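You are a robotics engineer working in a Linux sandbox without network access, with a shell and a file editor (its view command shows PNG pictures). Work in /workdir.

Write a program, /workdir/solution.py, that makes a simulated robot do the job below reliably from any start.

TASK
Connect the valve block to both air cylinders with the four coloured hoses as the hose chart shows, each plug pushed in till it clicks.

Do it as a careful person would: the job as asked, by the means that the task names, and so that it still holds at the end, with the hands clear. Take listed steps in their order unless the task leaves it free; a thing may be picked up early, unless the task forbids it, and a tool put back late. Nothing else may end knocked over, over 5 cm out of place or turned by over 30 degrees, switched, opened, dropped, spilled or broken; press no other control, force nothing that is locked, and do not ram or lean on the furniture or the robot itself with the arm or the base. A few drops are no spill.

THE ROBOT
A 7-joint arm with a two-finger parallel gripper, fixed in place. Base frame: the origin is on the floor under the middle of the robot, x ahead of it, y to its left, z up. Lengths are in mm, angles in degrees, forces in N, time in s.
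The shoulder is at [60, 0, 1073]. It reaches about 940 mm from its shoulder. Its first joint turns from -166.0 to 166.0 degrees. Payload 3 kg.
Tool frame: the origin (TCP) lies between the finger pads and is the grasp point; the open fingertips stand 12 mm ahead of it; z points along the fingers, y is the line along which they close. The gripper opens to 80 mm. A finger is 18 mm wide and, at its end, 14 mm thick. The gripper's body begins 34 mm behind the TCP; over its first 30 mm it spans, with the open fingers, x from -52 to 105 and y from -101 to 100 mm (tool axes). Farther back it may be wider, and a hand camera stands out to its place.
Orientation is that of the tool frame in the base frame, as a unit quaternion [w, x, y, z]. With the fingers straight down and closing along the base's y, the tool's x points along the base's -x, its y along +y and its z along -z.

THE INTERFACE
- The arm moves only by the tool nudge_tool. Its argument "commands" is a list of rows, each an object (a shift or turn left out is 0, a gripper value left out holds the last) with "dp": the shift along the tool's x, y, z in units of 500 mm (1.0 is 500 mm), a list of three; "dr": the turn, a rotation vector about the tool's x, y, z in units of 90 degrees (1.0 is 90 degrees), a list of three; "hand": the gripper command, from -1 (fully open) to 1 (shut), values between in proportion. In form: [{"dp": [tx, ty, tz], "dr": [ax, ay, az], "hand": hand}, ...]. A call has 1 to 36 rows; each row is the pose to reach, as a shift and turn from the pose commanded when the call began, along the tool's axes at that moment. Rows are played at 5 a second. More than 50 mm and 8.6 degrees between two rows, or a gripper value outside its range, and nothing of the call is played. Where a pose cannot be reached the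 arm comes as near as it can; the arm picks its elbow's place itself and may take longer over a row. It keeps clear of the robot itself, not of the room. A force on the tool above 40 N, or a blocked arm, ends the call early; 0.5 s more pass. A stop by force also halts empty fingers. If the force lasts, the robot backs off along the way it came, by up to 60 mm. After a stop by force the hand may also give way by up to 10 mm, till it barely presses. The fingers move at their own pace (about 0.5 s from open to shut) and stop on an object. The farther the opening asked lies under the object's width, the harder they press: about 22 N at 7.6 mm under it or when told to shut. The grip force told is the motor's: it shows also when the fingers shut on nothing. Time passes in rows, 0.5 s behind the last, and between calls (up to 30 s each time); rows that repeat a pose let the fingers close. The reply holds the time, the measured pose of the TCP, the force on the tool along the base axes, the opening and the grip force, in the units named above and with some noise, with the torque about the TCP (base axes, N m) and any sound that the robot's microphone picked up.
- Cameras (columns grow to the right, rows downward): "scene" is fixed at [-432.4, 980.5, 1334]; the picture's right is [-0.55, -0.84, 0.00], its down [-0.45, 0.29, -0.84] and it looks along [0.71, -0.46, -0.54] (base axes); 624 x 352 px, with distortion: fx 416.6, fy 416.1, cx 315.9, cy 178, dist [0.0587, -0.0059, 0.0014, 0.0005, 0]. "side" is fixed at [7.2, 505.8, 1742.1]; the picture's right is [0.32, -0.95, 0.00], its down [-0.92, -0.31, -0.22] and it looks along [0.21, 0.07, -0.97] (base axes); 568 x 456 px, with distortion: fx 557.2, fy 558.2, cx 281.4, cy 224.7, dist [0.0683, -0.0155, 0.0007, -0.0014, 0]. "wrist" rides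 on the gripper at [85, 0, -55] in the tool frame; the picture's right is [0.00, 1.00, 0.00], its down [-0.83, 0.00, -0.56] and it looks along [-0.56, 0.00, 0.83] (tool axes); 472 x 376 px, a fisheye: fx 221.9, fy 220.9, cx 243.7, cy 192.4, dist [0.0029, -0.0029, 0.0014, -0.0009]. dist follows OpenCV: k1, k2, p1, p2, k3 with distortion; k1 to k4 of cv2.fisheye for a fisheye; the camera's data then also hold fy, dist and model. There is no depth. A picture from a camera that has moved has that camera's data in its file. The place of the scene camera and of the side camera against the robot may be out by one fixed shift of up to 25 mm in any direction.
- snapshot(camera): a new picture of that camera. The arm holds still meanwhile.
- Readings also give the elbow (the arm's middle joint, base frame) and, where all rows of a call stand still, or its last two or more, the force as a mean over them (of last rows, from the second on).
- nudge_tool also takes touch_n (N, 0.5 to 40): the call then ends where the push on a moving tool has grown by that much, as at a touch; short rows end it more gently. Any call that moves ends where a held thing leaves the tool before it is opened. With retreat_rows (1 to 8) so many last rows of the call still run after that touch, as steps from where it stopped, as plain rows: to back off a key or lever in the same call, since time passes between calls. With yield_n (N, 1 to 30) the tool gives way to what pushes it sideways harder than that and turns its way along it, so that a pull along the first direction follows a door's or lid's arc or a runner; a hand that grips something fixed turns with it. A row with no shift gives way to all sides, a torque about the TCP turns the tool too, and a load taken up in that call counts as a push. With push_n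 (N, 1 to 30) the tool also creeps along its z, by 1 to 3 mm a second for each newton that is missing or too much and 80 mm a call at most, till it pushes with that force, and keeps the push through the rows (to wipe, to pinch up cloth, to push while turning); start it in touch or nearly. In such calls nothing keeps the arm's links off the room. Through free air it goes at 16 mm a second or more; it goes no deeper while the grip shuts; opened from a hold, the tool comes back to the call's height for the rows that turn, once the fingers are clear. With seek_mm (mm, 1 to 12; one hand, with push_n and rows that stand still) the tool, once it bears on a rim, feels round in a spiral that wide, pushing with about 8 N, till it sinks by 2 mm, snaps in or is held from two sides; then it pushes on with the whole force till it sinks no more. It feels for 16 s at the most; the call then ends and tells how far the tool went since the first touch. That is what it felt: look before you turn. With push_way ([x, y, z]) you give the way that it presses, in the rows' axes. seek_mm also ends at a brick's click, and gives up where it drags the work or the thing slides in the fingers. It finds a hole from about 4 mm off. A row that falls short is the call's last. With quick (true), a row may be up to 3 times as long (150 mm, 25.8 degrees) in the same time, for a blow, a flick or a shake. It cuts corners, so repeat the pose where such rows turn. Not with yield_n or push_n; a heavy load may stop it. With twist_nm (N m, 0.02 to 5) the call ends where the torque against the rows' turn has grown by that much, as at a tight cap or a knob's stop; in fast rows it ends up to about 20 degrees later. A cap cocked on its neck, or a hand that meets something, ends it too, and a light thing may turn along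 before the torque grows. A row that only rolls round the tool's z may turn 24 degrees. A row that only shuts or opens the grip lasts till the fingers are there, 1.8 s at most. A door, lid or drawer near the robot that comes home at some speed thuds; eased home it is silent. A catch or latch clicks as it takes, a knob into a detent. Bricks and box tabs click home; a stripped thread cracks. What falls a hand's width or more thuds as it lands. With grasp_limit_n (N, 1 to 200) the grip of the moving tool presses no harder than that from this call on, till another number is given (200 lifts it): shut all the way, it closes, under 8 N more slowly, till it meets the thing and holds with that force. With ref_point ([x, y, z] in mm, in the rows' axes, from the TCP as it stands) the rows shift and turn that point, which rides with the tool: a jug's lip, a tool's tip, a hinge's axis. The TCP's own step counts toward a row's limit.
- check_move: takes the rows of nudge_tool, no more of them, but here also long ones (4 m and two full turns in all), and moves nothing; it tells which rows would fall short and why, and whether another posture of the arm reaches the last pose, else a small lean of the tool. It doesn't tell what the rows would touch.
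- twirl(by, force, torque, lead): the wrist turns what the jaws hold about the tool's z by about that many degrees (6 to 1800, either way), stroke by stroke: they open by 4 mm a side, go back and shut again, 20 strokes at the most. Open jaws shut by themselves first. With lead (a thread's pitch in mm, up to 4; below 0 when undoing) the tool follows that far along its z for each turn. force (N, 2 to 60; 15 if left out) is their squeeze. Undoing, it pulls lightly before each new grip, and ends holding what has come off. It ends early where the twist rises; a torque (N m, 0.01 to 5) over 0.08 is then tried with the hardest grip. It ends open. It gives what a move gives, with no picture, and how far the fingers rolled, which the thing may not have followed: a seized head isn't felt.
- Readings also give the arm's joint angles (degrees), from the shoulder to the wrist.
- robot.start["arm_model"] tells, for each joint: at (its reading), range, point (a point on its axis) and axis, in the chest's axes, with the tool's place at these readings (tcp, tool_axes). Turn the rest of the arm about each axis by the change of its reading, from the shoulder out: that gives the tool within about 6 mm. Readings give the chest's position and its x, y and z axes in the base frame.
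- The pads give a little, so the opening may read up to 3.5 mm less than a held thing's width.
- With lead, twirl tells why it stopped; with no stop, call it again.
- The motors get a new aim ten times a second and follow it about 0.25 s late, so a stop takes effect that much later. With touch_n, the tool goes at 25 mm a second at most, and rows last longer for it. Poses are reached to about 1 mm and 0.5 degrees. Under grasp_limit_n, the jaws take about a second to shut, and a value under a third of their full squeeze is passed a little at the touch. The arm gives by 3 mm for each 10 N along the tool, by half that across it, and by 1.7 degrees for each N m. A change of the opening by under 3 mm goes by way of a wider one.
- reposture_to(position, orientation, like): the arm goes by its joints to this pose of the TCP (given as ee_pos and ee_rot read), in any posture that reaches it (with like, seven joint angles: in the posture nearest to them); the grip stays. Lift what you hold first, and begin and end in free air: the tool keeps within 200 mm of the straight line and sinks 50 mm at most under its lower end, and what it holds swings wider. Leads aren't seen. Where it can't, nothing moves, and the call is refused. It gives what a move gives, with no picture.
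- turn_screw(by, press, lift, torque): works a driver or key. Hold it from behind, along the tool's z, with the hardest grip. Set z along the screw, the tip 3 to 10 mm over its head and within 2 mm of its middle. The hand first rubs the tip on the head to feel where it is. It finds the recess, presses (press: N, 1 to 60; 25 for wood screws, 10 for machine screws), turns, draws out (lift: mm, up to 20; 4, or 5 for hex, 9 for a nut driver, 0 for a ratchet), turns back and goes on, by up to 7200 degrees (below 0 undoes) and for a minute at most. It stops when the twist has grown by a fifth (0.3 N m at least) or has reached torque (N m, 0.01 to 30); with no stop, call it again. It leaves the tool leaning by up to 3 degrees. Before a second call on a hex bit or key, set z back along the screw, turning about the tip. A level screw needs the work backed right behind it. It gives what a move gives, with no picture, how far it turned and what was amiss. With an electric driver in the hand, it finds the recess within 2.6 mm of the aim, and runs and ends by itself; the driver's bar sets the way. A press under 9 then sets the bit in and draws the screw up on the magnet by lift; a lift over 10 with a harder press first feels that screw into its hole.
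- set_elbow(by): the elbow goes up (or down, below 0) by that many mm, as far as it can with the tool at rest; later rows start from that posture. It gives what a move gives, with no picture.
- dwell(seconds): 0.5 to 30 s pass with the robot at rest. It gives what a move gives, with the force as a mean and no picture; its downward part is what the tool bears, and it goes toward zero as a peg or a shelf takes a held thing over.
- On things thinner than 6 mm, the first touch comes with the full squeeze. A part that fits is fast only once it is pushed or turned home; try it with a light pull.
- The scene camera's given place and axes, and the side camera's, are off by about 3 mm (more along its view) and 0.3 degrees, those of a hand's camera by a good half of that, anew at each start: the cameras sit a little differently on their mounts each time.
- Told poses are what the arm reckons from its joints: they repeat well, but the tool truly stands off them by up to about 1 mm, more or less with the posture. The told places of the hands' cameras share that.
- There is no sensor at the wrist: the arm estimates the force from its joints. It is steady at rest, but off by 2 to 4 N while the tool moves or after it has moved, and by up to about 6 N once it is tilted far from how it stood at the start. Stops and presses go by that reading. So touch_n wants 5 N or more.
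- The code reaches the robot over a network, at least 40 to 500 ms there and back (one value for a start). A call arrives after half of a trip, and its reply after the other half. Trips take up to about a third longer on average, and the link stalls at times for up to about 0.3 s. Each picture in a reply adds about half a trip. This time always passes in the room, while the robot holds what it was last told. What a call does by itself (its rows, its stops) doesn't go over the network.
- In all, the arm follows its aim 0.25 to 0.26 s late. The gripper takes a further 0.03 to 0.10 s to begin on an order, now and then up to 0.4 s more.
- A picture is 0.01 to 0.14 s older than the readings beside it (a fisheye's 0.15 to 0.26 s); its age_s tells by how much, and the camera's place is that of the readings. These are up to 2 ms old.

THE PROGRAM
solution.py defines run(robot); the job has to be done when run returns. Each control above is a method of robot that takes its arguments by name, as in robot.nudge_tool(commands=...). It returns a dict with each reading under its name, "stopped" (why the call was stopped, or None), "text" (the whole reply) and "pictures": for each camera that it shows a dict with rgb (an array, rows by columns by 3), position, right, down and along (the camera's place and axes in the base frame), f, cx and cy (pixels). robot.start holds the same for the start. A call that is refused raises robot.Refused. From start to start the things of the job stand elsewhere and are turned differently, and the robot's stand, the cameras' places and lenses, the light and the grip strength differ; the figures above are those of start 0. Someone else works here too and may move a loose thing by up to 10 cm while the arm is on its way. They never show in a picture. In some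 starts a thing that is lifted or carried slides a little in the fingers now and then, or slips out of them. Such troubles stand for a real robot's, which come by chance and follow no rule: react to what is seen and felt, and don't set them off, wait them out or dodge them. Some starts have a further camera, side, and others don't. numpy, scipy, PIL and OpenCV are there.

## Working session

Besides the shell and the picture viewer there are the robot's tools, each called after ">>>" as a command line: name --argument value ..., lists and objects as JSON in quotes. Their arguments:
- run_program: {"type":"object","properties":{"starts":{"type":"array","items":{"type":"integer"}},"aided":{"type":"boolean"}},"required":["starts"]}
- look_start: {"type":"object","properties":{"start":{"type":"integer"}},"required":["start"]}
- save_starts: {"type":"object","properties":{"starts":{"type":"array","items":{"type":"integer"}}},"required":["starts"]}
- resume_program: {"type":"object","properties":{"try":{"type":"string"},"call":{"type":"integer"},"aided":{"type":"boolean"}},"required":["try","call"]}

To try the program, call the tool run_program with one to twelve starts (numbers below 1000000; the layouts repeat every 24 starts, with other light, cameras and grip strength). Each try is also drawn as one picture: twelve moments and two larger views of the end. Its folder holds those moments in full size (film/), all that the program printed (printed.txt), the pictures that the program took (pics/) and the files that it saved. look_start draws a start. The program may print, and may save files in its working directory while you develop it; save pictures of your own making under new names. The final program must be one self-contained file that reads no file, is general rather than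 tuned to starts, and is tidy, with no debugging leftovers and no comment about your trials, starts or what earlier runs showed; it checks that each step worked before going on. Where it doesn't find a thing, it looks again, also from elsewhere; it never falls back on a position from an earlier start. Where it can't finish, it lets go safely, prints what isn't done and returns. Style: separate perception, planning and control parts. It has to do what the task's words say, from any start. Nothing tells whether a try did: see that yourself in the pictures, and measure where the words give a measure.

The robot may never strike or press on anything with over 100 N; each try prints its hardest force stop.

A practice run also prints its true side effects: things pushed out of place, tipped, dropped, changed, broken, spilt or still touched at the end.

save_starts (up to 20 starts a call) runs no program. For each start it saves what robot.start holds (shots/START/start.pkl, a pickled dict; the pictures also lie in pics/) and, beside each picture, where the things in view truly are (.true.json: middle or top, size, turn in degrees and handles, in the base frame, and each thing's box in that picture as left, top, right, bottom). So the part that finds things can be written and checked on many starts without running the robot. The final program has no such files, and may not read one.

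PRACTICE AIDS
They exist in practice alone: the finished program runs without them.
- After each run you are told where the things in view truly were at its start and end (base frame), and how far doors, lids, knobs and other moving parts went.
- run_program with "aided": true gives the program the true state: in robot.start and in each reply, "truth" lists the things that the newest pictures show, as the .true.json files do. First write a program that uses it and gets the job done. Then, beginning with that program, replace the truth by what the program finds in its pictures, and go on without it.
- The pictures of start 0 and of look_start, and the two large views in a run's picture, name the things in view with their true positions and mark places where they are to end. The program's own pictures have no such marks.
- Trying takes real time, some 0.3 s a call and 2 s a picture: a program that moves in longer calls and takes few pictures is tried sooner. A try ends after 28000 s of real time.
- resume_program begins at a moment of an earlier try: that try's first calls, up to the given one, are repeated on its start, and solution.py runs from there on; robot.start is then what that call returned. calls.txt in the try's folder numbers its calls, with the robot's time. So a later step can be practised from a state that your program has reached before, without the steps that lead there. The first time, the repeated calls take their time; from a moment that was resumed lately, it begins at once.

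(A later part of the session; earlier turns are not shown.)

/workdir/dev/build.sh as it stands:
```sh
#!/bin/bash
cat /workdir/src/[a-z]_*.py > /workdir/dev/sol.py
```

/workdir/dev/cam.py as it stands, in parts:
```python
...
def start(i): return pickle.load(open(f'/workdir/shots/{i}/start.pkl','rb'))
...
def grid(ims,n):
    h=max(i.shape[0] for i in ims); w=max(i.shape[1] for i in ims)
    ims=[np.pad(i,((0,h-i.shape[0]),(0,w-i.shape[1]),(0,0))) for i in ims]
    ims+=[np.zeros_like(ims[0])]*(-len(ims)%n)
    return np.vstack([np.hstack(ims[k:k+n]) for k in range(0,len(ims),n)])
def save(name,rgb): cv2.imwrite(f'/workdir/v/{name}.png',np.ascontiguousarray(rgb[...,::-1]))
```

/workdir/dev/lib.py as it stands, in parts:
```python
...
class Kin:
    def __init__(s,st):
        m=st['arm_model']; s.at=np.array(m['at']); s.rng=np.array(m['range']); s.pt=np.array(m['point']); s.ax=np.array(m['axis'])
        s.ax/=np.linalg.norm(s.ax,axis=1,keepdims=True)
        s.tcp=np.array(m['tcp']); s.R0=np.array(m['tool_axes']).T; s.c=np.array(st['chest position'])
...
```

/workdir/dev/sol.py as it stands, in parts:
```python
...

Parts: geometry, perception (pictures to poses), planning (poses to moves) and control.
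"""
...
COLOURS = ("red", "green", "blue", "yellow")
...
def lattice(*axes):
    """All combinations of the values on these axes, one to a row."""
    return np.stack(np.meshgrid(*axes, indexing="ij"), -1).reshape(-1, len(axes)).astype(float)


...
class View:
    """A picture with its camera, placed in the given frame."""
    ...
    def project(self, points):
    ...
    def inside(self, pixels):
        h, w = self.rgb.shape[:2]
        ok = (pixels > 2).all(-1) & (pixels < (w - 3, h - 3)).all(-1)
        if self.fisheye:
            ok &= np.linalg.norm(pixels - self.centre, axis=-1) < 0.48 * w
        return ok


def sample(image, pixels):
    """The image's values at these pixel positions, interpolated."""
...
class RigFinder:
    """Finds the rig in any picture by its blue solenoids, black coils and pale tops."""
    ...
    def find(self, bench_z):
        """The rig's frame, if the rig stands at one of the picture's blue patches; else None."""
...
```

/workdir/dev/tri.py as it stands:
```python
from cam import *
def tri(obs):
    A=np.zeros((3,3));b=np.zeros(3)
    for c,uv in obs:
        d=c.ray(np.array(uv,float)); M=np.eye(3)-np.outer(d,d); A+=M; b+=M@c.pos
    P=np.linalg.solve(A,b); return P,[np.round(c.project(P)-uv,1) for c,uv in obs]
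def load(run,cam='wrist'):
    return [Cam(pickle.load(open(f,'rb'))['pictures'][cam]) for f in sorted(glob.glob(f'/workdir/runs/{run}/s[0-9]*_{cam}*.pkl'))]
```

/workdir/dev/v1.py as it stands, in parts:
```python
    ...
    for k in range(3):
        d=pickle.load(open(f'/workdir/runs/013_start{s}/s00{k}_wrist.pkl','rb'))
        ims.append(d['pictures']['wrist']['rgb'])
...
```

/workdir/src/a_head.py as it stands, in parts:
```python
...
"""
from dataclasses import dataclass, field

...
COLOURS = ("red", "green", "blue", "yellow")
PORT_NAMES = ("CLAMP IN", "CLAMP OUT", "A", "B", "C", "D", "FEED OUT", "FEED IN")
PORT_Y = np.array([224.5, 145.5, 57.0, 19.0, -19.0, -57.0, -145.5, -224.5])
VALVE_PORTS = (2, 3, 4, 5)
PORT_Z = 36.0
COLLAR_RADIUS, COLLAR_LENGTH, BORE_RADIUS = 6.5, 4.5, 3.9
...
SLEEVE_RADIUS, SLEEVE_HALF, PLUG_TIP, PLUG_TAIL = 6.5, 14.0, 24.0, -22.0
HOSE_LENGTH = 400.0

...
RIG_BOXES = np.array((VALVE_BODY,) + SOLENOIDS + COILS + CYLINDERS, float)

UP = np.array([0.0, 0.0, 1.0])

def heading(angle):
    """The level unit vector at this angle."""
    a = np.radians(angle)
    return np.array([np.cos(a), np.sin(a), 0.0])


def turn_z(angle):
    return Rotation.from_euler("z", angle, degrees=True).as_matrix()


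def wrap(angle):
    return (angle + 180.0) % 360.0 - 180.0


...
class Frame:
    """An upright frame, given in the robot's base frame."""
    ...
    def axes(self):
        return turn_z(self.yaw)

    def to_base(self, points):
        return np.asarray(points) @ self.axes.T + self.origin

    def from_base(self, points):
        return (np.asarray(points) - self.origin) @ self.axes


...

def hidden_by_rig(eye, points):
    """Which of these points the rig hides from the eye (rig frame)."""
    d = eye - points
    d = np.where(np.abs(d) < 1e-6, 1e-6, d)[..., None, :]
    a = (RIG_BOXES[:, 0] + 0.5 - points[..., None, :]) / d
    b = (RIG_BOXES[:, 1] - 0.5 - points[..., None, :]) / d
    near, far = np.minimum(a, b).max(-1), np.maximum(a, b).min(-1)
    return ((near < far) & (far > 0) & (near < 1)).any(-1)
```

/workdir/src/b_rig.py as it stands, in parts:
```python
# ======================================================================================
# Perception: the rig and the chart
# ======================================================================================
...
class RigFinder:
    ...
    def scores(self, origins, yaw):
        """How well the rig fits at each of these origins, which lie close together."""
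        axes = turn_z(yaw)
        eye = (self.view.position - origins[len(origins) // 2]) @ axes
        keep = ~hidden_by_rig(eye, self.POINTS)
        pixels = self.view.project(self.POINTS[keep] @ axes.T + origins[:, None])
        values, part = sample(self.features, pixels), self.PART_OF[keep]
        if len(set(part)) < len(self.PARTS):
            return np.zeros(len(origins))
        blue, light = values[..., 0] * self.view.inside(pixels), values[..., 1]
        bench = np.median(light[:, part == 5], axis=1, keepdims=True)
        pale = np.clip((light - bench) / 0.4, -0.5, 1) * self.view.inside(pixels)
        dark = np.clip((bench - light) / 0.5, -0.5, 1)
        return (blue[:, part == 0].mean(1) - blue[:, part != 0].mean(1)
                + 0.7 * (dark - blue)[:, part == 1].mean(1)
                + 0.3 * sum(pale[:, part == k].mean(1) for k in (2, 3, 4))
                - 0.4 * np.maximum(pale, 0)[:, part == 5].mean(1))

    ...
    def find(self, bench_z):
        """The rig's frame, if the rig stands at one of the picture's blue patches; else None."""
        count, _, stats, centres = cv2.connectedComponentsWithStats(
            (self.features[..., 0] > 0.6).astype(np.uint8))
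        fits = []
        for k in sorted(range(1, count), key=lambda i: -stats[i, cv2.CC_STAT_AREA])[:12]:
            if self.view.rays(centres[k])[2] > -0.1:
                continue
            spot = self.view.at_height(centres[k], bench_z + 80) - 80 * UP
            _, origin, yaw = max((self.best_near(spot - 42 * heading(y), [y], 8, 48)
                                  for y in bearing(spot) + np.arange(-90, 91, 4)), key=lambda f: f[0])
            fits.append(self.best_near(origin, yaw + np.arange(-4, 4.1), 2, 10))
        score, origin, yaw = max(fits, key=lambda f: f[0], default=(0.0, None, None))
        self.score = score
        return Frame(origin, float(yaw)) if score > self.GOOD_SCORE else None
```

View /workdir/v/a.png

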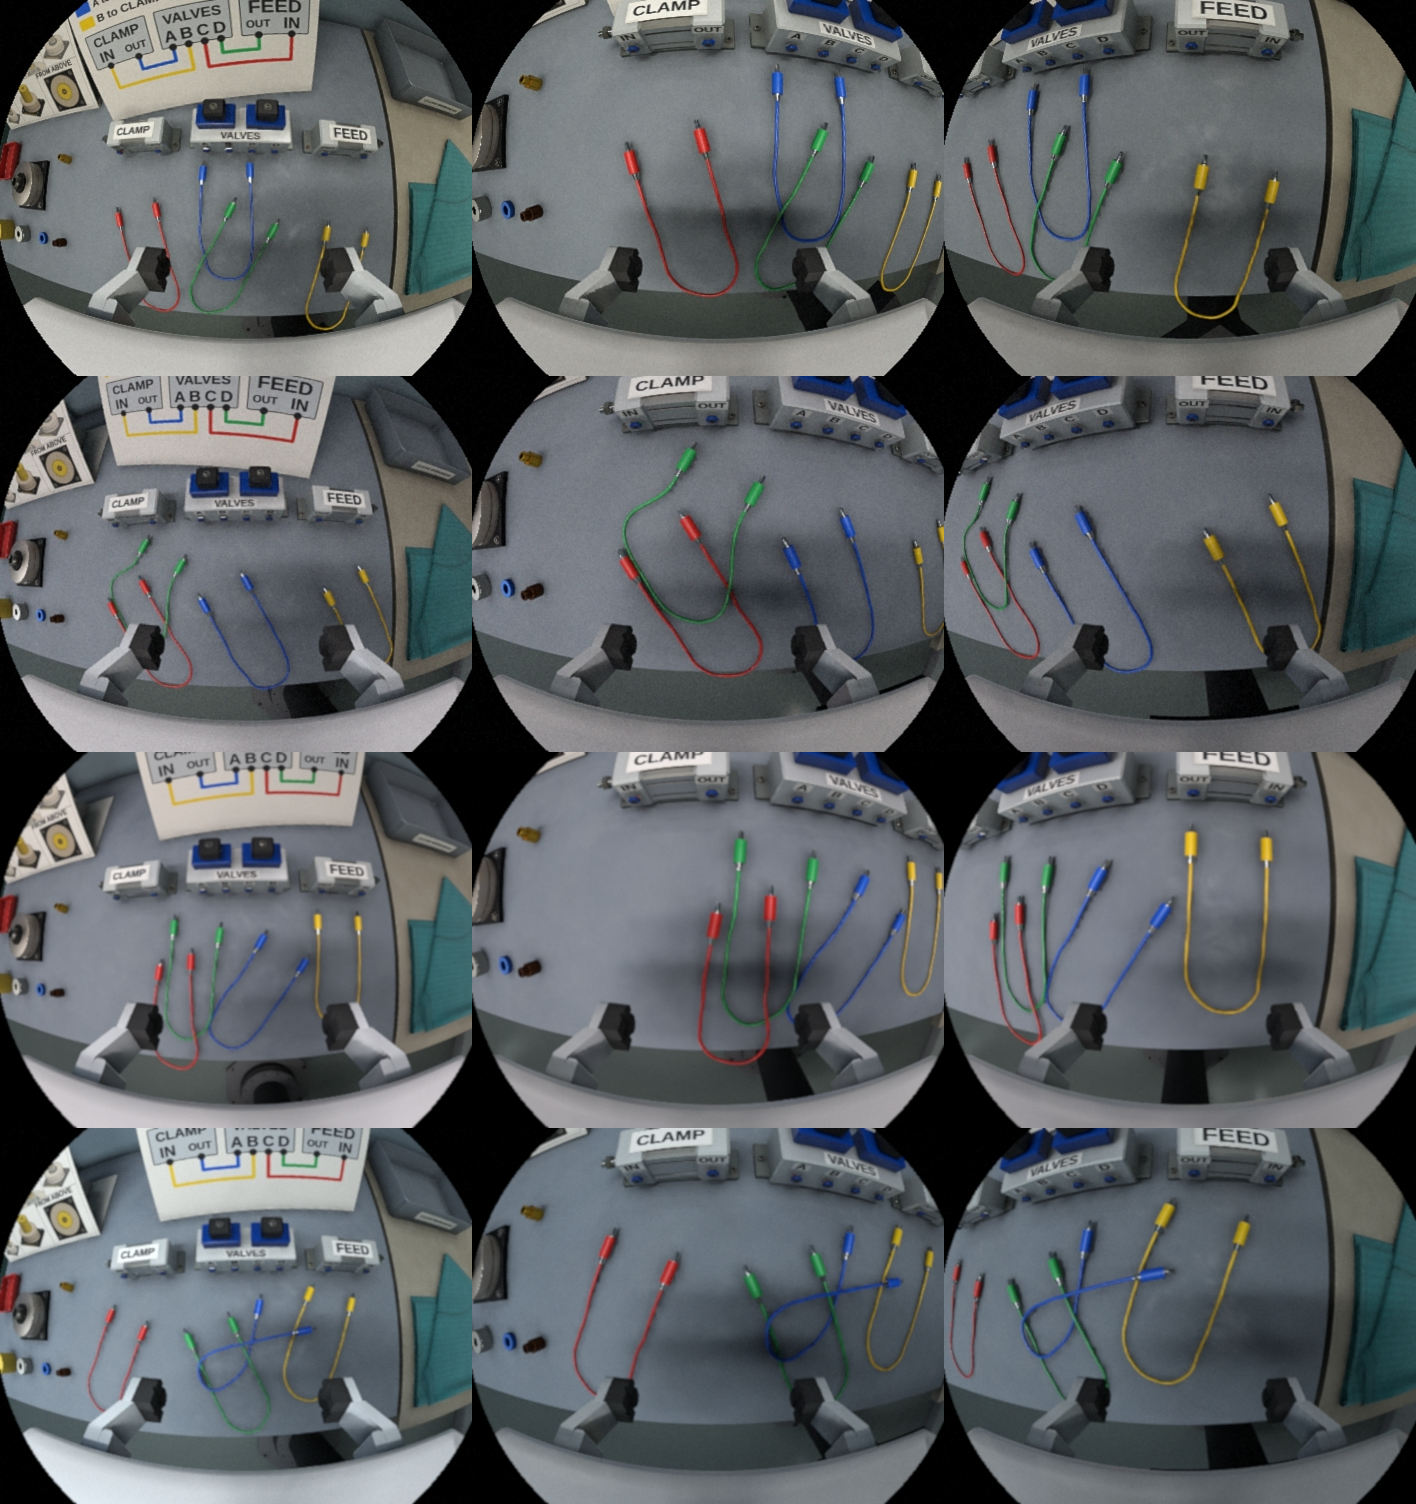

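```bash
cd /workdir/dev; ./build.sh; cat > v2.py <<'E'
from cam import *
import sol
from sol import *
for s in range(25,36):
    D=[pickle.load(open(f'/workdir/runs/013_start{s}/s00{k}_wrist.pkl','rb')) for k in range(3)]
    fr=RigFinder(View(D[0]['pictures']['wrist'])).find(740)
    out=f'{s} {fr.origin.round(0)} {fr.yaw:.1f} '
    pickle.dump((fr.origin,fr.yaw),open(f'/workdir/v/fr{s}.pkl','wb'))
    v=View(D[1]['pictures']['wrist'],fr)
    b=np.median(sample(v.rgb,v.project(lattice(np.linspace(-200,-20,10),np.linspace(-200,250,20),(0,)))),axis=0)
    out+=f'bench {b.round()} '
    for c in COLOURS:
        vals=[]
        for d in D[1:]:
            v=View(d['pictures']['wrist'])
            for t in d['truth']:
                if t['name']==c+' plug':
                    p=v.project(np.array(t['centre'])); 
                    if v.inside(p): vals.append(sample(v.rgb,p[None])[0]/b)
        out+=f'{c[0]}{np.median(vals,0).round(2)} '
    print(out)
st=start(0); print({k:np.round(v,2).tolist() for k,v in st['arm_model'].items()})
E
python3 v2.py; ls /workdir/runs/00[3467]_start0/*.pkl
```

```text
25 [275. 595. 740.] 45.3 bench [111. 116. 118.] r[1.9  0.83 0.77] g[0.77 1.42 0.88] b[0.58 0.91 1.67] y[1.85 1.51 0.55] 
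26 [272. 671. 740.] 45.2 bench [ 89. 100. 107.] r[1.9  0.62 0.55] g[0.65 1.54 0.83] b[0.58 0.96 1.8 ] y[2.52 2.   0.7 ] 
27 [617. 281. 740.] -0.5 bench [ 97. 102. 108.] r[1.51 0.37 0.32] g[0.44 1.24 0.65] b[0.41 0.7  1.42] y[1.95 1.56 0.4 ] 
28 [412. 675. 740.] 45.1 bench [107. 117. 126.] r[1.23 0.27 0.23] g[0.4  1.12 0.58] b[0.29 0.65 1.32] y[1.85 1.46 0.38] 
29 [345. 603. 740.] 44.1 bench [ 94. 105. 114.] r[1.41 0.37 0.33] g[0.54 1.35 0.72] b[0.45 0.78 1.53] y[1.7  1.32 0.3 ] 
30 [306. 633. 740.] 45.6 bench [84. 86. 87.] r[2.19 0.87 0.81] g[0.75 1.64 0.91] b[0.88 1.2  2.06] y[2.39 1.92 0.67] 
31 [450. 636. 740.] 44.7 bench [111. 115. 124.] r[1.14 0.34 0.31] g[0.43 1.05 0.58] b[0.36 0.7  1.41] y[2.05 1.63 0.4 ] 
32 [344. 600. 740.] 44.8 bench [107. 128. 136.] r[1.82 0.6  0.54] g[0.71 1.32 0.81] b[0.52 0.81 1.44] y[1.77 1.39 0.47] 
33 [417. 669. 740.] 45.1 bench [107. 110. 113.] r[1.26 0.3  0.27] g[0.37 1.09 0.54] b[0.29 0.56 1.2 ] y[1.67 1.32 0.27] 
34 [416. 668. 740.] 45.2 bench [137. 142. 143.] r[1.54 0.53 0.49] g[0.67 1.41 0.81] b[0.74 0.99 1.67] y[1.87 1.62 0.62] 
35 [617. 282. 740.] -0.4 bench [83. 92. 98.] r[2.25 0.78 0.73] g[0.6  1.44 0.79] b[0.72 1.03 1.87] y[2.19 1.71 0.42] 
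/workdir/runs/003_start0/s000_wrist.pkl
/workdir/runs/003_start0/s001_wrist.pkl
/workdir/runs/003_start0/s002_wrist.pkl
/workdir/runs/003_start0/s003_wrist.pkl
/workdir/runs/003_start0/s004_wrist.pkl
/workdir/runs/003_start0/s005_wrist.pkl
/workdir/runs/003_start0/s006_wrist.pkl
/workdir/runs/003_start0/s007_wrist.pkl
/workdir/runs/003_start0/s008_wrist.pkl
/workdir/runs/003_start0/s009_wrist.pkl
/workdir/runs/004_start0/s000_wrist.pkl
/workdir/runs/004_start0/s001_wrist.pkl
/workdir/runs/004_start0/s002_wrist.pkl
/workdir/runs/004_start0/s003_wrist.pkl
/workdir/runs/004_start0/s004_wrist.pkl
/workdir/runs/004_start0/s005_wrist.pkl
/workdir/runs/004_start0/s006_wrist.pkl
/workdir/runs/004_start0/s007_wrist.pkl
/workdir/runs/004_start0/s008_wrist.pkl
/workdir/runs/004_start0/s009_wrist.pkl
/workdir/runs/004_start0/s010_side.pkl
/workdir/runs/004_start0/s011_scene.pkl
/workdir/runs/004_start0/s012_wrist.pkl
/workdir/runs/004_start0/s013_wrist.pkl
/workdir/runs/006_start0/s000_wrist.pkl
/workdir/runs/006_start0/s001_wrist.pkl
/workdir/runs/006_start0/s002_wrist.pkl
/workdir/runs/006_start0/s003_wrist.pkl
/workdir/runs/006_start0/s004_wrist.pkl
/workdir/runs/006_start0/s005_wrist.pkl
/workdir/runs/006_start0/s006_wrist.pkl
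/workdir/runs/006_start0/s007_wrist.pkl
/workdir/runs/006_start0/s008_wrist.pkl
/workdir/runs/006_start0/s009_wrist.pkl
/workdir/runs/006_start0/s010_wrist.pkl
/workdir/runs/006_start0/s011_wrist.pkl
/workdir/runs/006_start0/s012_wrist.pkl
/workdir/runs/006_start0/s013_wrist.pkl
/workdir/runs/007_start0/s000_wrist.pkl
/workdir/runs/007_start0/s001_wrist.pkl
/workdir/runs/007_start0/s002_wrist.pkl
/workdir/runs/007_start0/s003_wrist.pkl
/workdir/runs/007_start0/s004_wrist.pkl
/workdir/runs/007_start0/s005_wrist.pklTraceback (most recent call last):
  File "/workdir/dev/v2.py", line 22, in <module>
    st=start(0); print({k:np.round(v,2).tolist() for k,v in st['arm_model'].items()})
                          ~~~~~~~~^^^^^
    return _wrapfunc(a, 'round', decimals=decimals, out=out)
    return _wrapit(obj, method, *args, **kwds)
    result = getattr(arr, method)(*args, **kwds)
numpy._core._exceptions._UFuncOutputCastingError: Cannot cast ufunc 'multiply' output from dtype('float64') to dtype('bool') with casting rule 'same_kind'
```

```bash
cd /workdir/dev; cat > v3.py <<'E'
from cam import *
from tri import load
st=start(0); print(st['arm_model'])
C=load('006_start0')
save('a',grid([c.rgb for c in C[:9]],3))
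E
python3 v3.py
```

```text
{'at': [53.06, -16.06, 49.83, 123.15, 13.19, 67.89, 96.73], 'range': [[-164.0, 164.0], [-99.0, 99.0], [-164.0, 164.0], [6.0, 174.0], [-164.0, 164.0], [-33.0, 179.0], [-209.0, 119.0]], 'point': [[60.0, 0.0, 0.0], [60.0, 0.0, 0.0], [7.5, -69.9, 303.7], [-12.2, 8.9, 318.4], [-76.1, 390.0, 248.4], [-76.1, 390.0, 248.4], [-86.4, 477.5, 141.5]], 'axis': [[0.0, 0.0, 1.0], [-0.7993, 0.601, 0.0], [-0.1663, -0.2212, 0.961], [-0.9569, -0.1992, -0.2114], [-0.1085, 0.9202, -0.376], [-0.9931, -0.1171, -0.0001], [0.0, 0.0004, -1.0]], 'slides': [False, False, False, False, False, False, False], 'tcp': [-86.4, 477.5, 41.5], 'tool_axes': [[-1.0, 0.0001, 0.0], [0.0001, 1.0, 0.0004], [0.0, 0.0004, -1.0]]}
```

View /workdir/v/a.png

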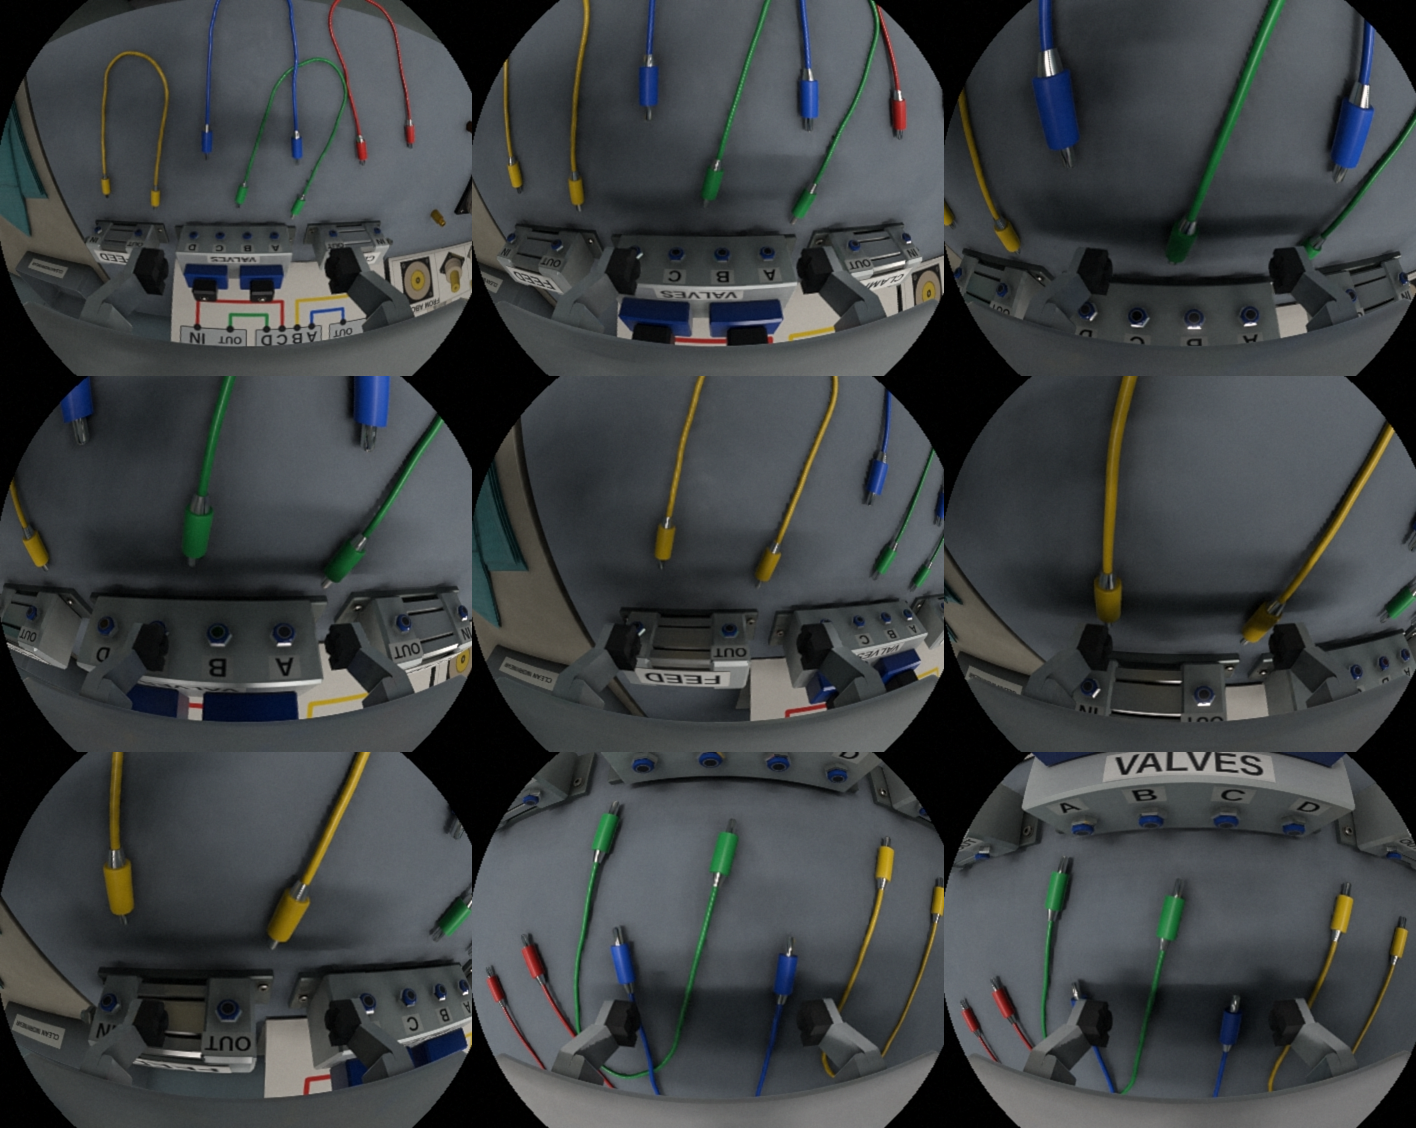

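```bash
cd /workdir/dev; cat > v3.py <<'E'
from cam import *
from tri import load
C=load('007_start0')
save('a',grid([c.rgb for c in C[:6]],3))
E
python3 v3.py
```

```text
(no output)
```

View /workdir/v/a.png

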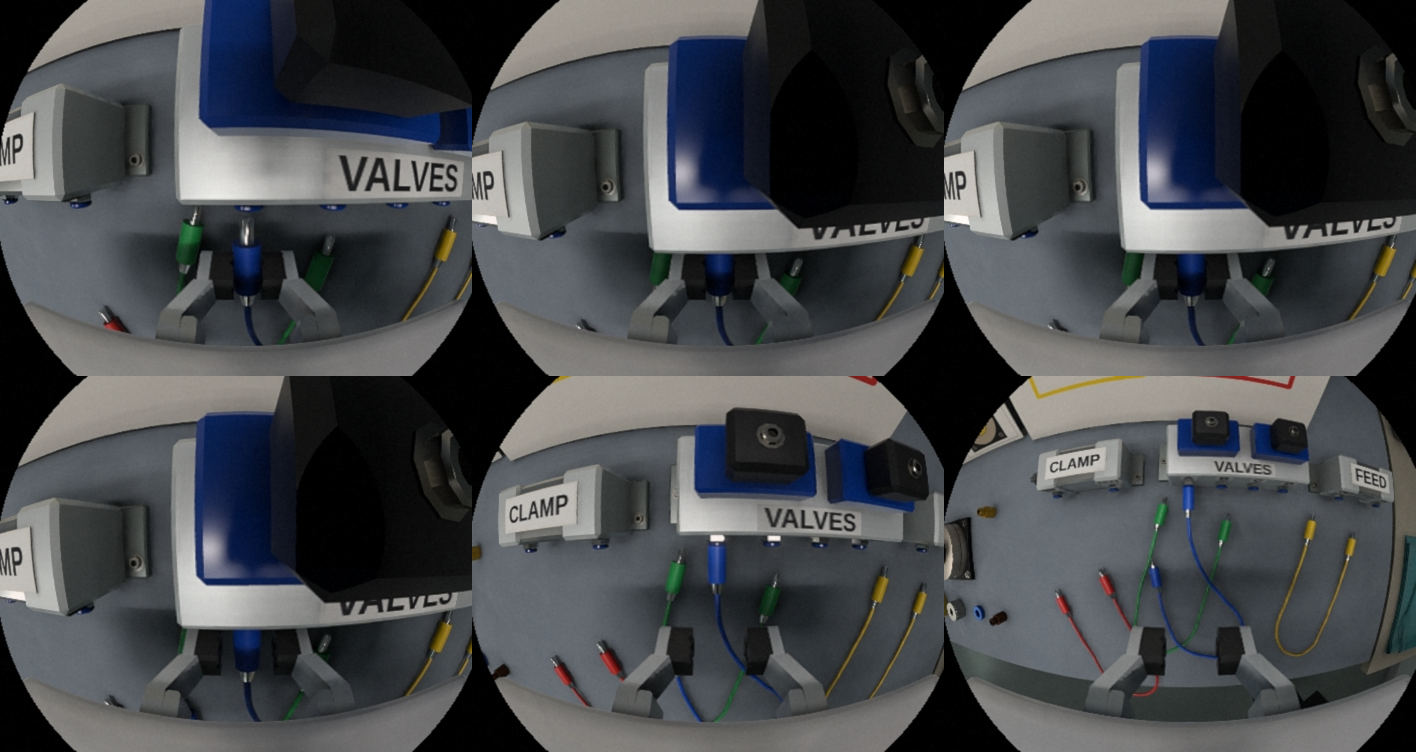

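```bash
cd /workdir/src; python3 - <<'E'
s=open('b_rig.py').read()
s=s.replace("        self.score = score\n","")
s=s.replace("# Perception: the rig and the chart","# Perception: the rig, its ports and the chart")
s=s.rstrip()+'''


class ColourView(View):
    """A view that also knows how much each pixel shows of each hose colour (paint, 0 to 1)."""

    HUES = np.array([(0.82, -0.38, -0.44), (-0.54, 0.80, -0.26), (-0.59, -0.19, 0.78), (0.58, 0.21, -0.79)])

    def __init__(self, picture, frame):
        super().__init__(picture, frame)
        rgb = cv2.GaussianBlur(self.rgb, (0, 0), 0.6)
        light = rgb.mean(-1)
        lit = light > 30
        tint = np.median(rgb[lit] / light[lit, None], axis=0)
        rgb = rgb / (tint * np.median(light[lit]))
        self.light = rgb.mean(-1).astype(np.float32)
        chroma = rgb - self.light[..., None]
        along = chroma @ self.HUES.T
        across = np.sqrt(np.maximum((chroma ** 2).sum(-1, keepdims=True) - along ** 2, 0))
        saturation = (along - 1.2 * np.maximum(across - 0.04, 0)) / (self.light[..., None] + 0.12)
        self.paint = np.clip((saturation - 0.12) / 0.3, 0, 1).astype(np.float32)

    def paint_at(self, points):
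        pixels = self.project(points)
        return sample(self.paint, pixels) * self.inside(pixels)[..., None]


def port_place(port):
    """The middle of the face of this port's collar."""
    return np.array([0.0, PORT_Y[port], PORT_Z])


def collar_sighting(view, port):
    """The pixel where the collar near this port's expected place is seen, or None."""
    middle = port_place(port) + (COLLAR_LENGTH / 3, 0, 0)
    ray = unit(middle - view.position)
    across = unit(np.cross(ray, (0.0, 1.0, 0.0)))
    offsets = lattice(*[np.arange(-12, 12.1, 0.5)] * 2) @ np.array([across, np.cross(ray, across)])
    window = np.clip((12 - np.linalg.norm(offsets, axis=1)) / 3, 0, 1)
    spot = middle
    for _ in range(6):
        weight = window * view.paint_at(spot + offsets)[:, BLUE]
        spot = spot + weight @ offsets / (weight.sum() + 1e-6)
    area = weight.sum() * 0.25
    full = np.pi * COLLAR_RADIUS ** 2 * abs(ray[0]) + 2 * COLLAR_RADIUS * COLLAR_LENGTH * np.hypot(*ray[1:])
    if not 0.3 * full < area < 1.5 * full or np.linalg.norm(spot - middle) > 9:
        return None
    return view.project(spot)


def fit_rig_to_collars(pictures, frame, free_ports):
    """The rig's frame, refined by the collars seen from several places; None if too few fit."""
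    views = [ColourView(p, frame) for p in pictures]
    collars = np.array([port_place(p) for p in free_ports]) + (COLLAR_LENGTH / 3, 0, 0)
    sight = (45, 0, 80) - views[0].position
    shifts = (np.arange(-60, 61, 2)[:, None, None] * sight / -sight[2]
              + lattice((-4, 0, 4), (-4, 0, 4), (0,))).reshape(-1, 3)
    blue = sum(sample(cv2.GaussianBlur(v.paint[..., BLUE], (0, 0), 3), v.project(collars + shifts[:, None]))
               for v in views)
    frame = Frame(frame.to_base(shifts[np.minimum(blue, 0.5).sum(1).argmax()]), frame.yaw)
    for _ in range(2):
        views = [ColourView(p, frame) for p in pictures]
        seen = [(v, c, collar_sighting(v, p)) for v in views for c, p in zip(collars, free_ports)]
        seen = [s for s in seen if s[2] is not None]
        if len(seen) < 3:
            return None

        def misses(change):
            return np.concatenate([v.project(turn_z(change[3]) @ c + change[:3]) - at for v, c, at in seen])

        fit = optimize.least_squares(lambda c: np.r_[misses(c), c * (0.02, 0.02, 0.02, 0.3)], np.zeros(4),
                                     loss="soft_l1", f_scale=0.5)
        frame = Frame(frame.to_base(fit.x[:3]), frame.yaw + fit.x[3])
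    return frame if np.median(np.abs(misses(fit.x))) < 1.0 else None


def read_chart(view):
    """The colour that belongs in each port, or None if the chart can't be made out.

    The chart draws the ports in a row, in the rig's order, and each hose as a U under two of them.
    """
    rows, columns = np.indices(view.light.shape)
    rays = view.rays(np.stack([columns, rows], -1))
    wall = view.position + rays * ((150 - view.position[0]) / np.maximum(rays[..., :1], 1e-3))
    behind_rig = (wall[..., 2] > -40) & (np.abs(wall[..., 1]) < 380)
    lines = []
    for colour in range(len(COLOURS)):
        count, labels = cv2.connectedComponents(((view.paint[..., colour] > 0.4) & behind_rig).astype(np.uint8))
        shapes = [np.column_stack(np.nonzero(labels == k)[::-1]) for k in range(1, count)]
        hollow = [s for s in shapes if len(s) > 40 and len(s) < 0.6 * cv2.contourArea(cv2.convexHull(s))]
        if not hollow:
            return None
        lines.append(min(hollow, key=lambda s: -len(s) / (1 + (np.ptp(s[:, 0]) < np.ptp(s[:, 1])) * 9)))
    legs = []
    for colour, line in enumerate(lines):
        middle = (line[:, 0].min() + line[:, 0].max()) / 2
        for half in (line[line[:, 0] < middle], line[line[:, 0] > middle]):
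            legs.append((half[half[:, 1] <= half[:, 1].min() + 2, 0].mean(), colour))
    wiring = [colour for _, colour in sorted(legs)]
    return wiring if len({wiring[p] for p in VALVE_PORTS}) == len(COLOURS) else None

'''
open('b_rig.py','w').write(s)
s=open('a_head.py').read()
s=s.replace('PORT_NAMES =','BLUE = COLOURS.index("blue")\nPORT_NAMES =')
s=s.replace('def turn_z(angle):','def unit(v):\n    return v / (np.linalg.norm(v) + 1e-9)\n\n\ndef turn_z(angle):')
open('a_head.py','w').write(s)
E
cat > c_plugs.py <<'E'

# ======================================================================================
# Perception: plugs and hoses
# ======================================================================================

@dataclass
class Plug:
    colour: int
    centre: np.ndarray  # of the sleeve
    yaw: float          # the way its tip points
    fit: float = 1.0    # how well the picture shows a sleeve there, up to 1

    def point(self, along, aside=0.0):
        return (self.centre + np.multiply.outer(along, heading(self.yaw))
                + np.multiply.outer(aside, heading(self.yaw + 90)))


class SleeveModel:
    """A level sleeve as a pattern: paint inside its outline, none in a band round it."""

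    GRID = lattice(np.arange(-21, 21.1, 1.0), np.arange(-11, 11.1, 0.5))

    def __init__(self, view, colour):
        self.view, self.colour = view, colour

    def score(self, centre, yaw):
        axis, ray = heading(yaw), unit(centre - self.view.position)
        along, aside = self.GRID.T
        slant = abs(axis @ ray) / np.linalg.norm(np.cross(axis, ray))
        end = SLEEVE_HALF + slant * np.sqrt(np.maximum(SLEEVE_RADIUS ** 2 - aside ** 2, 0))
        depth = np.minimum(end - np.abs(along), SLEEVE_RADIUS - np.abs(aside))
        weight = np.tanh(depth / 1.5) * (depth > -4.5)
        points = centre + self.GRID @ np.array([axis, unit(np.cross(axis, ray))])
        return weight @ self.view.paint_at(points)[:, self.colour] / weight[weight > 0].sum()

    def fit(self, centre, yaw, turns=True):
        """The plug that fits best near this pose, at the same height."""
        def pose(change):
            return centre + (change[0], change[1], 0), yaw + (4 * change[2] if turns else 0)

        size = 3 if turns else 2
        best = optimize.minimize(lambda c: -self.score(*pose(c)), np.zeros(size), method="Nelder-Mead",
                                 options=dict(initial_simplex=2 * np.eye(size + 1, size, -1), xatol=0.05, fatol=1e-3))
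        return Plug(self.colour, *pose(best.x), -best.fun)


def hose_behind(view, plug):
    """How clearly a hose leaves this plug's tail, from 0 to 1."""
    along = np.arange(3.0, 18.0, 1.5)
    paths = [plug.point(PLUG_TAIL - along, side + bend * along ** 2 / 80)
             for side in (-1.5, 0, 1.5) for bend in np.linspace(-1, 1, 7)]
    return float(view.paint_at(np.array(paths) - 2 * UP)[..., plug.colour].mean(1).max())


def seated_plug(view, port, colour):
    """The plug of this colour that stands in this port, or None."""
    centre = port_place(port) - (SLEEVE_HALF, 0, 0)
    plug = SleeveModel(view, colour).fit(centre - (2, 0, 0), 0.0, turns=False)
    off = plug.centre - centre
    return plug if plug.fit > 0.5 and abs(off[1]) < 4 and -14 < off[0] < 6 else None


class BenchMap:
    """The bench in front of the rig as seen from above: one cell to a mm, rows along x."""

    LOW, SIZE = np.array([-380.0, -360.0]), (410, 760)

    def __init__(self, view, opening, seated=()):
        self.view = view
        cells = np.indices(self.SIZE).transpose(1, 2, 0) + self.LOW
        points = np.dstack([cells, np.full(self.SIZE, 4.0)])
        fittings = [((-2 * SLEEVE_HALF - 3 if p in seated else -3, y - 9, PORT_Z - 9), (10, y + 9, PORT_Z + 9))
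                    for p, y in enumerate(PORT_Y)]
        coarse = points[::2, ::2]
        hidden = hidden_by(np.vstack([RIG_BOXES, fittings]), view.position, coarse) | hidden_by_hand(view, coarse, opening)
        self.seen = view.inside(view.project(points)) & ~hidden.repeat(2, 0).repeat(2, 1)
        self.paint = view.paint_at(points) * self.seen[..., None].astype(np.float32)

    def read(self, layer, points):
        return sample(layer, (np.asarray(points)[..., :2] - self.LOW)[..., ::-1])

    def plugs(self, colour):
        """The plugs of this colour that lie on the bench, the surest first."""
        layer = self.paint[..., colour]
        thick = cv2.blur(layer, (9, 9)) - 0.8 * cv2.blur(layer, (41, 41))
        peaks = np.argwhere((thick > 0.45) & (thick == ndimage.maximum_filter(thick, 11)))
        model, found = SleeveModel(self.view, colour), []
        for cell in sorted(peaks, key=lambda c: -thick[tuple(c)])[:10]:
            centre = np.r_[cell + self.LOW, SLEEVE_RADIUS]
            plug = model.fit(centre, max(range(0, 180, 15), key=lambda yaw: model.score(centre, yaw)))
            plug = max((replace(plug, yaw=wrap(plug.yaw + turn)) for turn in (0, 180)),
                       key=lambda p: hose_behind(self.view, p))
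            if plug.fit > 0.5 and all(np.linalg.norm(plug.centre - p.centre) > 11 for p in found):
                found.append(plug)
        return sorted(found, key=lambda p: -p.fit - hose_behind(self.view, p))

    def follow_hose(self, colour, start, yaw, length):
        """Points 4 mm apart along the hose that leaves start this way, as far as it can be followed."""
        own, any_paint = self.paint[..., colour], self.paint.max(-1)
        layer = cv2.GaussianBlur(np.maximum(own, 0.35 * any_paint), (0, 0), 1.2)
        turns, ahead = np.arange(-32, 33, 4.0), np.array([3.0, 6.0, 9.0, 12.0])
        path, missed = [np.r_[start[:2], HOSE_RADIUS]], 0
        while len(path) * 4 < length and missed < 5:
            ways = np.array([heading(yaw + t) for t in turns])
            support = self.read(layer, path[-1] + ahead[:, None, None] * ways).mean(0)
            best = np.argmax(support - 0.1 * (turns / 32) ** 2)
            path.append(path[-1] + 4 * ways[best])
            yaw += 0.8 * turns[best]
            missed = 0 if self.read(own, path[-1]) > 0.3 else missed + 1
        return np.array(path[:len(path) - missed])

E
python3 - <<'E'
s=open('a_head.py').read()
s=s.replace("from dataclasses import dataclass, field","from dataclasses import dataclass, field, replace")
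s=s.replace("HOSE_LENGTH = 400.0","HOSE_LENGTH, HOSE_RADIUS = 400.0, 2.0")
a=s.index("def hidden_by_rig")
s=s[:a]+'''def hidden_by(boxes, eye, points):
    """Which of these points the boxes hide from the eye."""
    d = (eye - points).astype(np.float32)
    d[np.abs(d) < 1e-6] = 1e-6
    hidden = np.zeros(points.shape[:-1], bool)
    for low, high in boxes:
        a, b = (low + 0.5 - points) / d, (high - 0.5 - points) / d
        near, far = np.minimum(a, b).max(-1), np.maximum(a, b).min(-1)
        hidden |= (near < far) & (far > 0) & (near < 1)
    return hidden


def hand_boxes(opening):
    """The hand as boxes in the tool frame: finger ends, finger roots, body, its lug, camera."""
    gap = opening / 2
    left = [((-9, gap, -10), (9, gap + 14, 12)), ((-10, gap + 3, -34), (10, gap + 30, -10))]
    right = [((a[0], -b[1], a[2]), (b[0], -a[1], b[2])) for a, b in left]
    return np.array(left + right + [((-22, -101, -100), (22, 101, -34)), ((-52, -40, -82), (-22, 40, -46)),
                                    ((22, -22, -90), (70, 22, -60)), ((70, -22, -90), (105, 22, -48))], float)


def hidden_by_hand(view, points, opening):
    """Which of these points the fingers and the hand's body hide from the wrist camera."""
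    in_tool = (points - view.position) @ view.axes.T @ CAMERA_AXES + CAMERA_PLACE
    return hidden_by(hand_boxes(opening)[:5], CAMERA_PLACE, in_tool)

'''
s=s.replace('UP = np.array','''# The wrist camera in the tool frame; its axes are the picture's right, down and along.
CAMERA_PLACE = np.array([85.0, 0.0, -55.0])
CAMERA_AXES = np.array([(0.0, 1.0, 0.0), (-0.829, 0.0, -0.559), (-0.559, 0.0, 0.829)])

UP = np.array''')
open('a_head.py','w').write(s)
s=open('b_rig.py').read()
s=s.replace("hidden_by_rig(eye, self.POINTS)","hidden_by(RIG_BOXES, eye, self.POINTS)")
open('b_rig.py','w').write(s)
E
cd ../dev; ./build.sh; cat > t2.py <<'E'
from cam import *
from sol import *
import time
def draw(m,plugs=(),paths=()):
    cells=np.indices(m.SIZE).transpose(1,2,0)+m.LOW
    im=sample(m.view.rgb,m.view.project(np.dstack([cells,np.full(m.SIZE,4.)])))
    im=(im*np.where(m.seen,1,.6)[...,None]).astype(np.uint8).copy()
    px=lambda p: tuple(int(round(v)) for v in (p[:2]-m.LOW)[::-1])
    for p in plugs:
        cv2.polylines(im,[np.array([px(p.point(a,b)) for a,b in ((-14,-8),(14,-8),(24,0),(14,8),(-14,8))])],True,(255,255,255),1)
    for P in paths:
        for q in P: cv2.circle(im,px(q),1,(0,0,0),-1)
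    return im[::-1,::-1]
if __name__=='__main__':
  ims=[]
  for s in range(25,36):
    D=[pickle.load(open(f'/workdir/runs/013_start{s}/s00{k}_wrist.pkl','rb')) for k in range(3)]
    P=[d['pictures']['wrist'] for d in D]
    f0=Frame(*pickle.load(open(f'/workdir/v/fr{s}.pkl','rb')))
    t=time.time()
    fr=fit_rig_to_collars(P,f0,range(8))
    w=read_chart(ColourView(P[0],f0))
    print(s,fr and (f0.from_base(fr.origin).round(1),round(fr.yaw,2)),w,round(time.time()-t,1))
    fr=fr or f0
    for k in (1,2):
        t=time.time()
        m=BenchMap(ColourView(P[k],fr),80); plugs=[p for c in range(4) for p in m.plugs(c)]
        out=''
        for p in plugs:
            T=min((t for t in D[k]['truth'] if t['name']==COLOURS[p.colour]+' plug'),key=lambda t:np.linalg.norm(fr.from_base(t['centre'])-p.centre),default=None)
            e=(fr.from_base(T['centre'])-p.centre)@turn_z(p.yaw) if T else [99,99]
            out+=f' {COLOURS[p.colour][0]}{p.fit:.2f}/{hose_behind(m.view,p):.1f}({e[0]:.0f},{e[1]:.0f})'
        print('  ',round(time.time()-t,1),out)
        if s in (27,31,35): ims.append(draw(m,plugs,[m.follow_hose(p.colour,p.point(PLUG_TAIL),p.yaw+180,200) for p in plugs]))
  save('a',grid(ims,2))
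E
python3 t2.py
```

```text
25 (array([ 2.2,  2.7, -2.7]), np.float64(44.91)) [3, 2, 2, 3, 0, 1, 1, 0] 0.5
   1.1  r0.95/1.0(3,0) r0.95/1.0(2,0) r0.83/0.6(187,23) g0.91/1.0(1,0) g0.89/0.9(2,-0) b0.91/1.0(1,1) b0.90/1.0(2,0) y0.67/1.0(578,21)
   1.3  r0.88/1.0(1,3) r0.87/0.9(1,4) r0.62/0.3(30,191) g0.89/1.0(3,0) g0.89/0.9(3,1) b0.89/1.0(1,3) b0.88/1.0(1,1) y0.94/1.0(4,0) y0.92/1.0(3,0) y0.71/1.0(-160,-18) y0.68/0.7(93,-165) y0.66/0.5(28,190)
26 (array([ 1.7, -1.4, -1.3]), np.float64(45.06)) [3, 2, 2, 3, 0, 1, 1, 0] 0.4
   1.2  r0.94/1.0(1,-1) r0.94/1.0(1,-1) r0.82/0.7(269,-22) r0.55/0.0(123,134) g0.90/1.0(-0,-1) g0.93/0.9(-0,-1) b0.89/1.0(-0,-1) b0.88/1.0(-1,-2) y0.66/1.0(583,91)
   1.1  r0.93/1.0(0,-0) r0.90/1.0(1,0) g0.91/0.9(0,-0) g0.87/0.8(-0,0) b0.94/1.0(1,-1) b0.93/1.0(1,-1) y0.94/1.0(1,-1) y0.92/1.0(0,-1)
27 (array([1.2, 0.8, 0.1]), np.float64(-0.05)) [3, 2, 2, 3, 0, 1, 1, 0] 0.4
   1.0  r0.96/1.0(0,-2) r0.94/1.0(1,-2) r0.83/0.6(174,-12) g0.92/0.9(2,-2) g0.92/0.9(1,-2) b0.91/1.0(1,-2) b0.91/1.0(2,-2) y0.67/1.0(589,23)
   1.1  r0.83/1.0(-2,-1) r0.63/0.6(-97,163) r0.83/0.0(-1,-2) g0.84/0.4(2,-1) g0.83/0.0(-1,0) b0.91/1.0(-1,-1) b0.89/1.0(-1,-1) y0.93/1.0(1,-2) y0.91/1.0(1,-2) y0.54/1.0(37,-1) y0.53/1.0(-131,8) y0.60/0.8(-161,-37) y0.61/0.2(-149,-95)
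28 (array([ 0.9, -1.5,  1.3]), np.float64(45.29)) [3, 2, 2, 3, 0, 1, 1, 0] 0.4
   1.2  r0.95/1.0(0,-3) r0.94/1.0(0,-3) r0.56/1.0(-146,-5) r0.81/0.7(252,-25) r0.52/0.3(138,-87) g0.91/0.9(-2,-4) g0.92/0.7(-1,-3) b0.88/1.0(-2,-5) b0.87/1.0(-3,-6) y0.91/1.0(-2,-5) y0.90/1.0(-3,-5) y0.67/1.0(487,30)
   1.1  r0.92/1.0(3,-2) r0.89/1.0(3,-1) r0.56/0.5(-69,175) g0.90/0.8(1,-3) g0.90/0.8(2,-1) b0.94/1.0(-0,-4) b0.92/1.0(0,-3) y0.94/1.0(0,-3) y0.94/1.0(1,-3) y0.53/0.8(-43,-187) y0.53/0.0(136,116)
29 (array([ 0.8, -0. ,  2.7]), np.float64(44.98)) [3, 2, 2, 3, 0, 1, 1, 0] 0.4
   1.3  r0.95/1.0(-1,0) r0.93/1.0(-1,0) r0.53/1.0(-129,-11) r0.85/0.7(190,-64) r0.67/0.0(-126,-122) g0.91/1.0(-1,-3) g0.94/0.9(-1,-2) b0.93/1.0(-2,-2) b0.91/1.0(-1,-4) y0.67/1.0(578,-19) y0.83/0.6(-112,127)
   1.2  r0.88/1.0(-4,1) r0.86/1.0(-4,1) r0.57/0.3(-123,-34) g0.89/0.8(-3,-0) g0.90/0.7(-3,-1) b0.93/1.0(-3,-2) b0.91/1.0(-3,-1) y0.92/1.0(-1,-1) y0.92/1.0(-2,-0) y0.66/1.0(-138,28) y0.55/1.0(13,184) y0.53/1.0(105,-137) y0.50/1.0(-35,3)
30 (array([ 3.4, -0.8, -3.5]), np.float64(45.01)) [3, 2, 2, 3, 0, 1, 1, 0] 0.4
   1.4  r0.94/1.0(3,0) r0.94/1.0(2,0) r0.75/0.9(201,61) g0.89/1.0(1,-1) g0.89/1.0(1,-0) b0.92/1.0(1,-1) b0.90/1.0(1,-1) y0.66/1.0(596,151)
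   1.3  r0.87/1.0(3,0) r0.90/0.9(4,0) g0.92/0.9(2,0) g0.91/0.9(2,-0) b0.95/1.0(2,-0) b0.94/1.0(2,-0) y0.92/1.0(1,-1) y0.91/1.0(1,-1) y0.51/1.0(-38,7)
31 (array([0.5, 0.5, 4.5]), np.float64(44.9)) None 0.5
   1.2  r0.93/1.0(2,-2) r0.93/1.0(2,-1) r0.56/1.0(-65,168) r0.90/0.6(276,-18) r0.67/0.2(96,148) g0.89/0.9(0,-2) g0.89/0.8(1,-2) b0.87/1.0(0,-3) b0.84/1.0(1,-3) y0.69/0.9(494,243)
   1.2  r0.90/1.0(2,-2) r0.88/0.9(3,-1) r0.64/0.5(-21,179) r0.66/0.4(61,167) g0.88/0.5(1,-1) g0.84/0.3(1,-1) b0.92/1.0(3,-2) b0.91/1.0(2,-2) y0.91/1.0(1,-2) y0.90/1.0(1,-2)
32 (array([ 0.3,  0. , -1.8]), np.float64(44.99)) [3, 2, 2, 3, 0, 1, 1, 0] 0.5
   1.1  r0.93/1.0(2,-1) r0.93/1.0(2,-1) r0.88/0.3(170,55) r0.50/0.0(-92,-165) g0.93/0.7(3,-1) g0.89/0.7(3,-2) b0.89/1.0(2,-2) b0.86/0.9(0,-3) y0.71/1.0(575,165)
   1.1  r0.87/0.6(2,-1) r0.59/0.2(106,150) g0.93/0.7(2,-1) g0.90/0.6(2,-1) b0.92/1.0(0,-2) b0.90/1.0(1,-1) y0.93/1.0(2,-3) y0.89/1.0(3,-2) y0.53/1.0(38,-5) y0.69/0.4(-71,177)
33 (array([0.5, 2.2, 6.1]), np.float64(45.01)) None 0.4
   1.3  r0.93/1.0(1,0) r0.92/1.0(1,1) r0.90/0.6(179,-1) r0.52/1.0(-102,154) r0.61/0.2(147,83) g0.91/0.7(0,-0) g0.92/0.6(0,1) b0.87/1.0(3,-1) b0.87/1.0(2,-0) y0.83/0.9(3,-0) y0.69/0.7(552,210) y0.75/0.4(589,-70) y0.54/0.2(126,-116)
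   1.5  r0.87/0.9(1,3) r0.92/0.5(-0,6) r0.74/0.4(108,140) g0.81/0.9(-1,2) g0.76/0.6(-1,3) b0.93/1.0(1,1) b0.90/1.0(1,1) y0.91/1.0(2,0) y0.88/1.0(2,0) y0.52/1.0(37,-5) y0.50/1.0(-159,-7)
34 (array([ 2.2,  2.5, -1.3]), np.float64(45.05)) [3, 2, 2, 3, 0, 1, 1, 0] 0.5
   1.1  r0.93/1.0(2,-0) r0.92/1.0(2,-1) r0.76/0.7(225,-42) g0.91/0.9(1,-1) g0.91/0.9(1,-0) b0.92/1.0(-0,-1) b0.90/1.0(0,-1) y0.67/1.0(611,70)
   1.2  r0.93/1.0(1,1) r0.89/1.0(1,1) r0.52/1.0(-132,11) g0.90/0.9(1,1) g0.87/0.6(1,1) b0.93/1.0(-1,-0) b0.93/1.0(-0,-0) y0.93/1.0(1,0) y0.91/1.0(1,-1) y0.55/1.0(-158,-29) y0.53/1.0(120,-2) y0.59/0.7(-159,-79)
35 (array([-0.3, -0.6, -1.7]), np.float64(0.02)) [3, 2, 2, 3, 0, 1, 1, 0] 0.5
   1.4  r0.92/1.0(3,-1) r0.91/1.0(3,-0) r0.51/1.0(-39,-5) r0.90/0.5(170,84) g0.93/0.9(3,-2) g0.92/0.4(3,-1) b0.89/1.0(1,-1) b0.80/1.0(0,1) b0.51/0.0(78,-144) y0.69/1.0(464,236)
   1.2  r0.84/0.8(4,0) g0.84/0.5(1,-1) g0.81/0.3(0,-1) b0.91/1.0(4,1) b0.89/1.0(3,-1) b0.55/1.0(-123,-28) y0.91/1.0(2,-1) y0.91/1.0(2,-1) y0.50/1.0(-38,-4)
```

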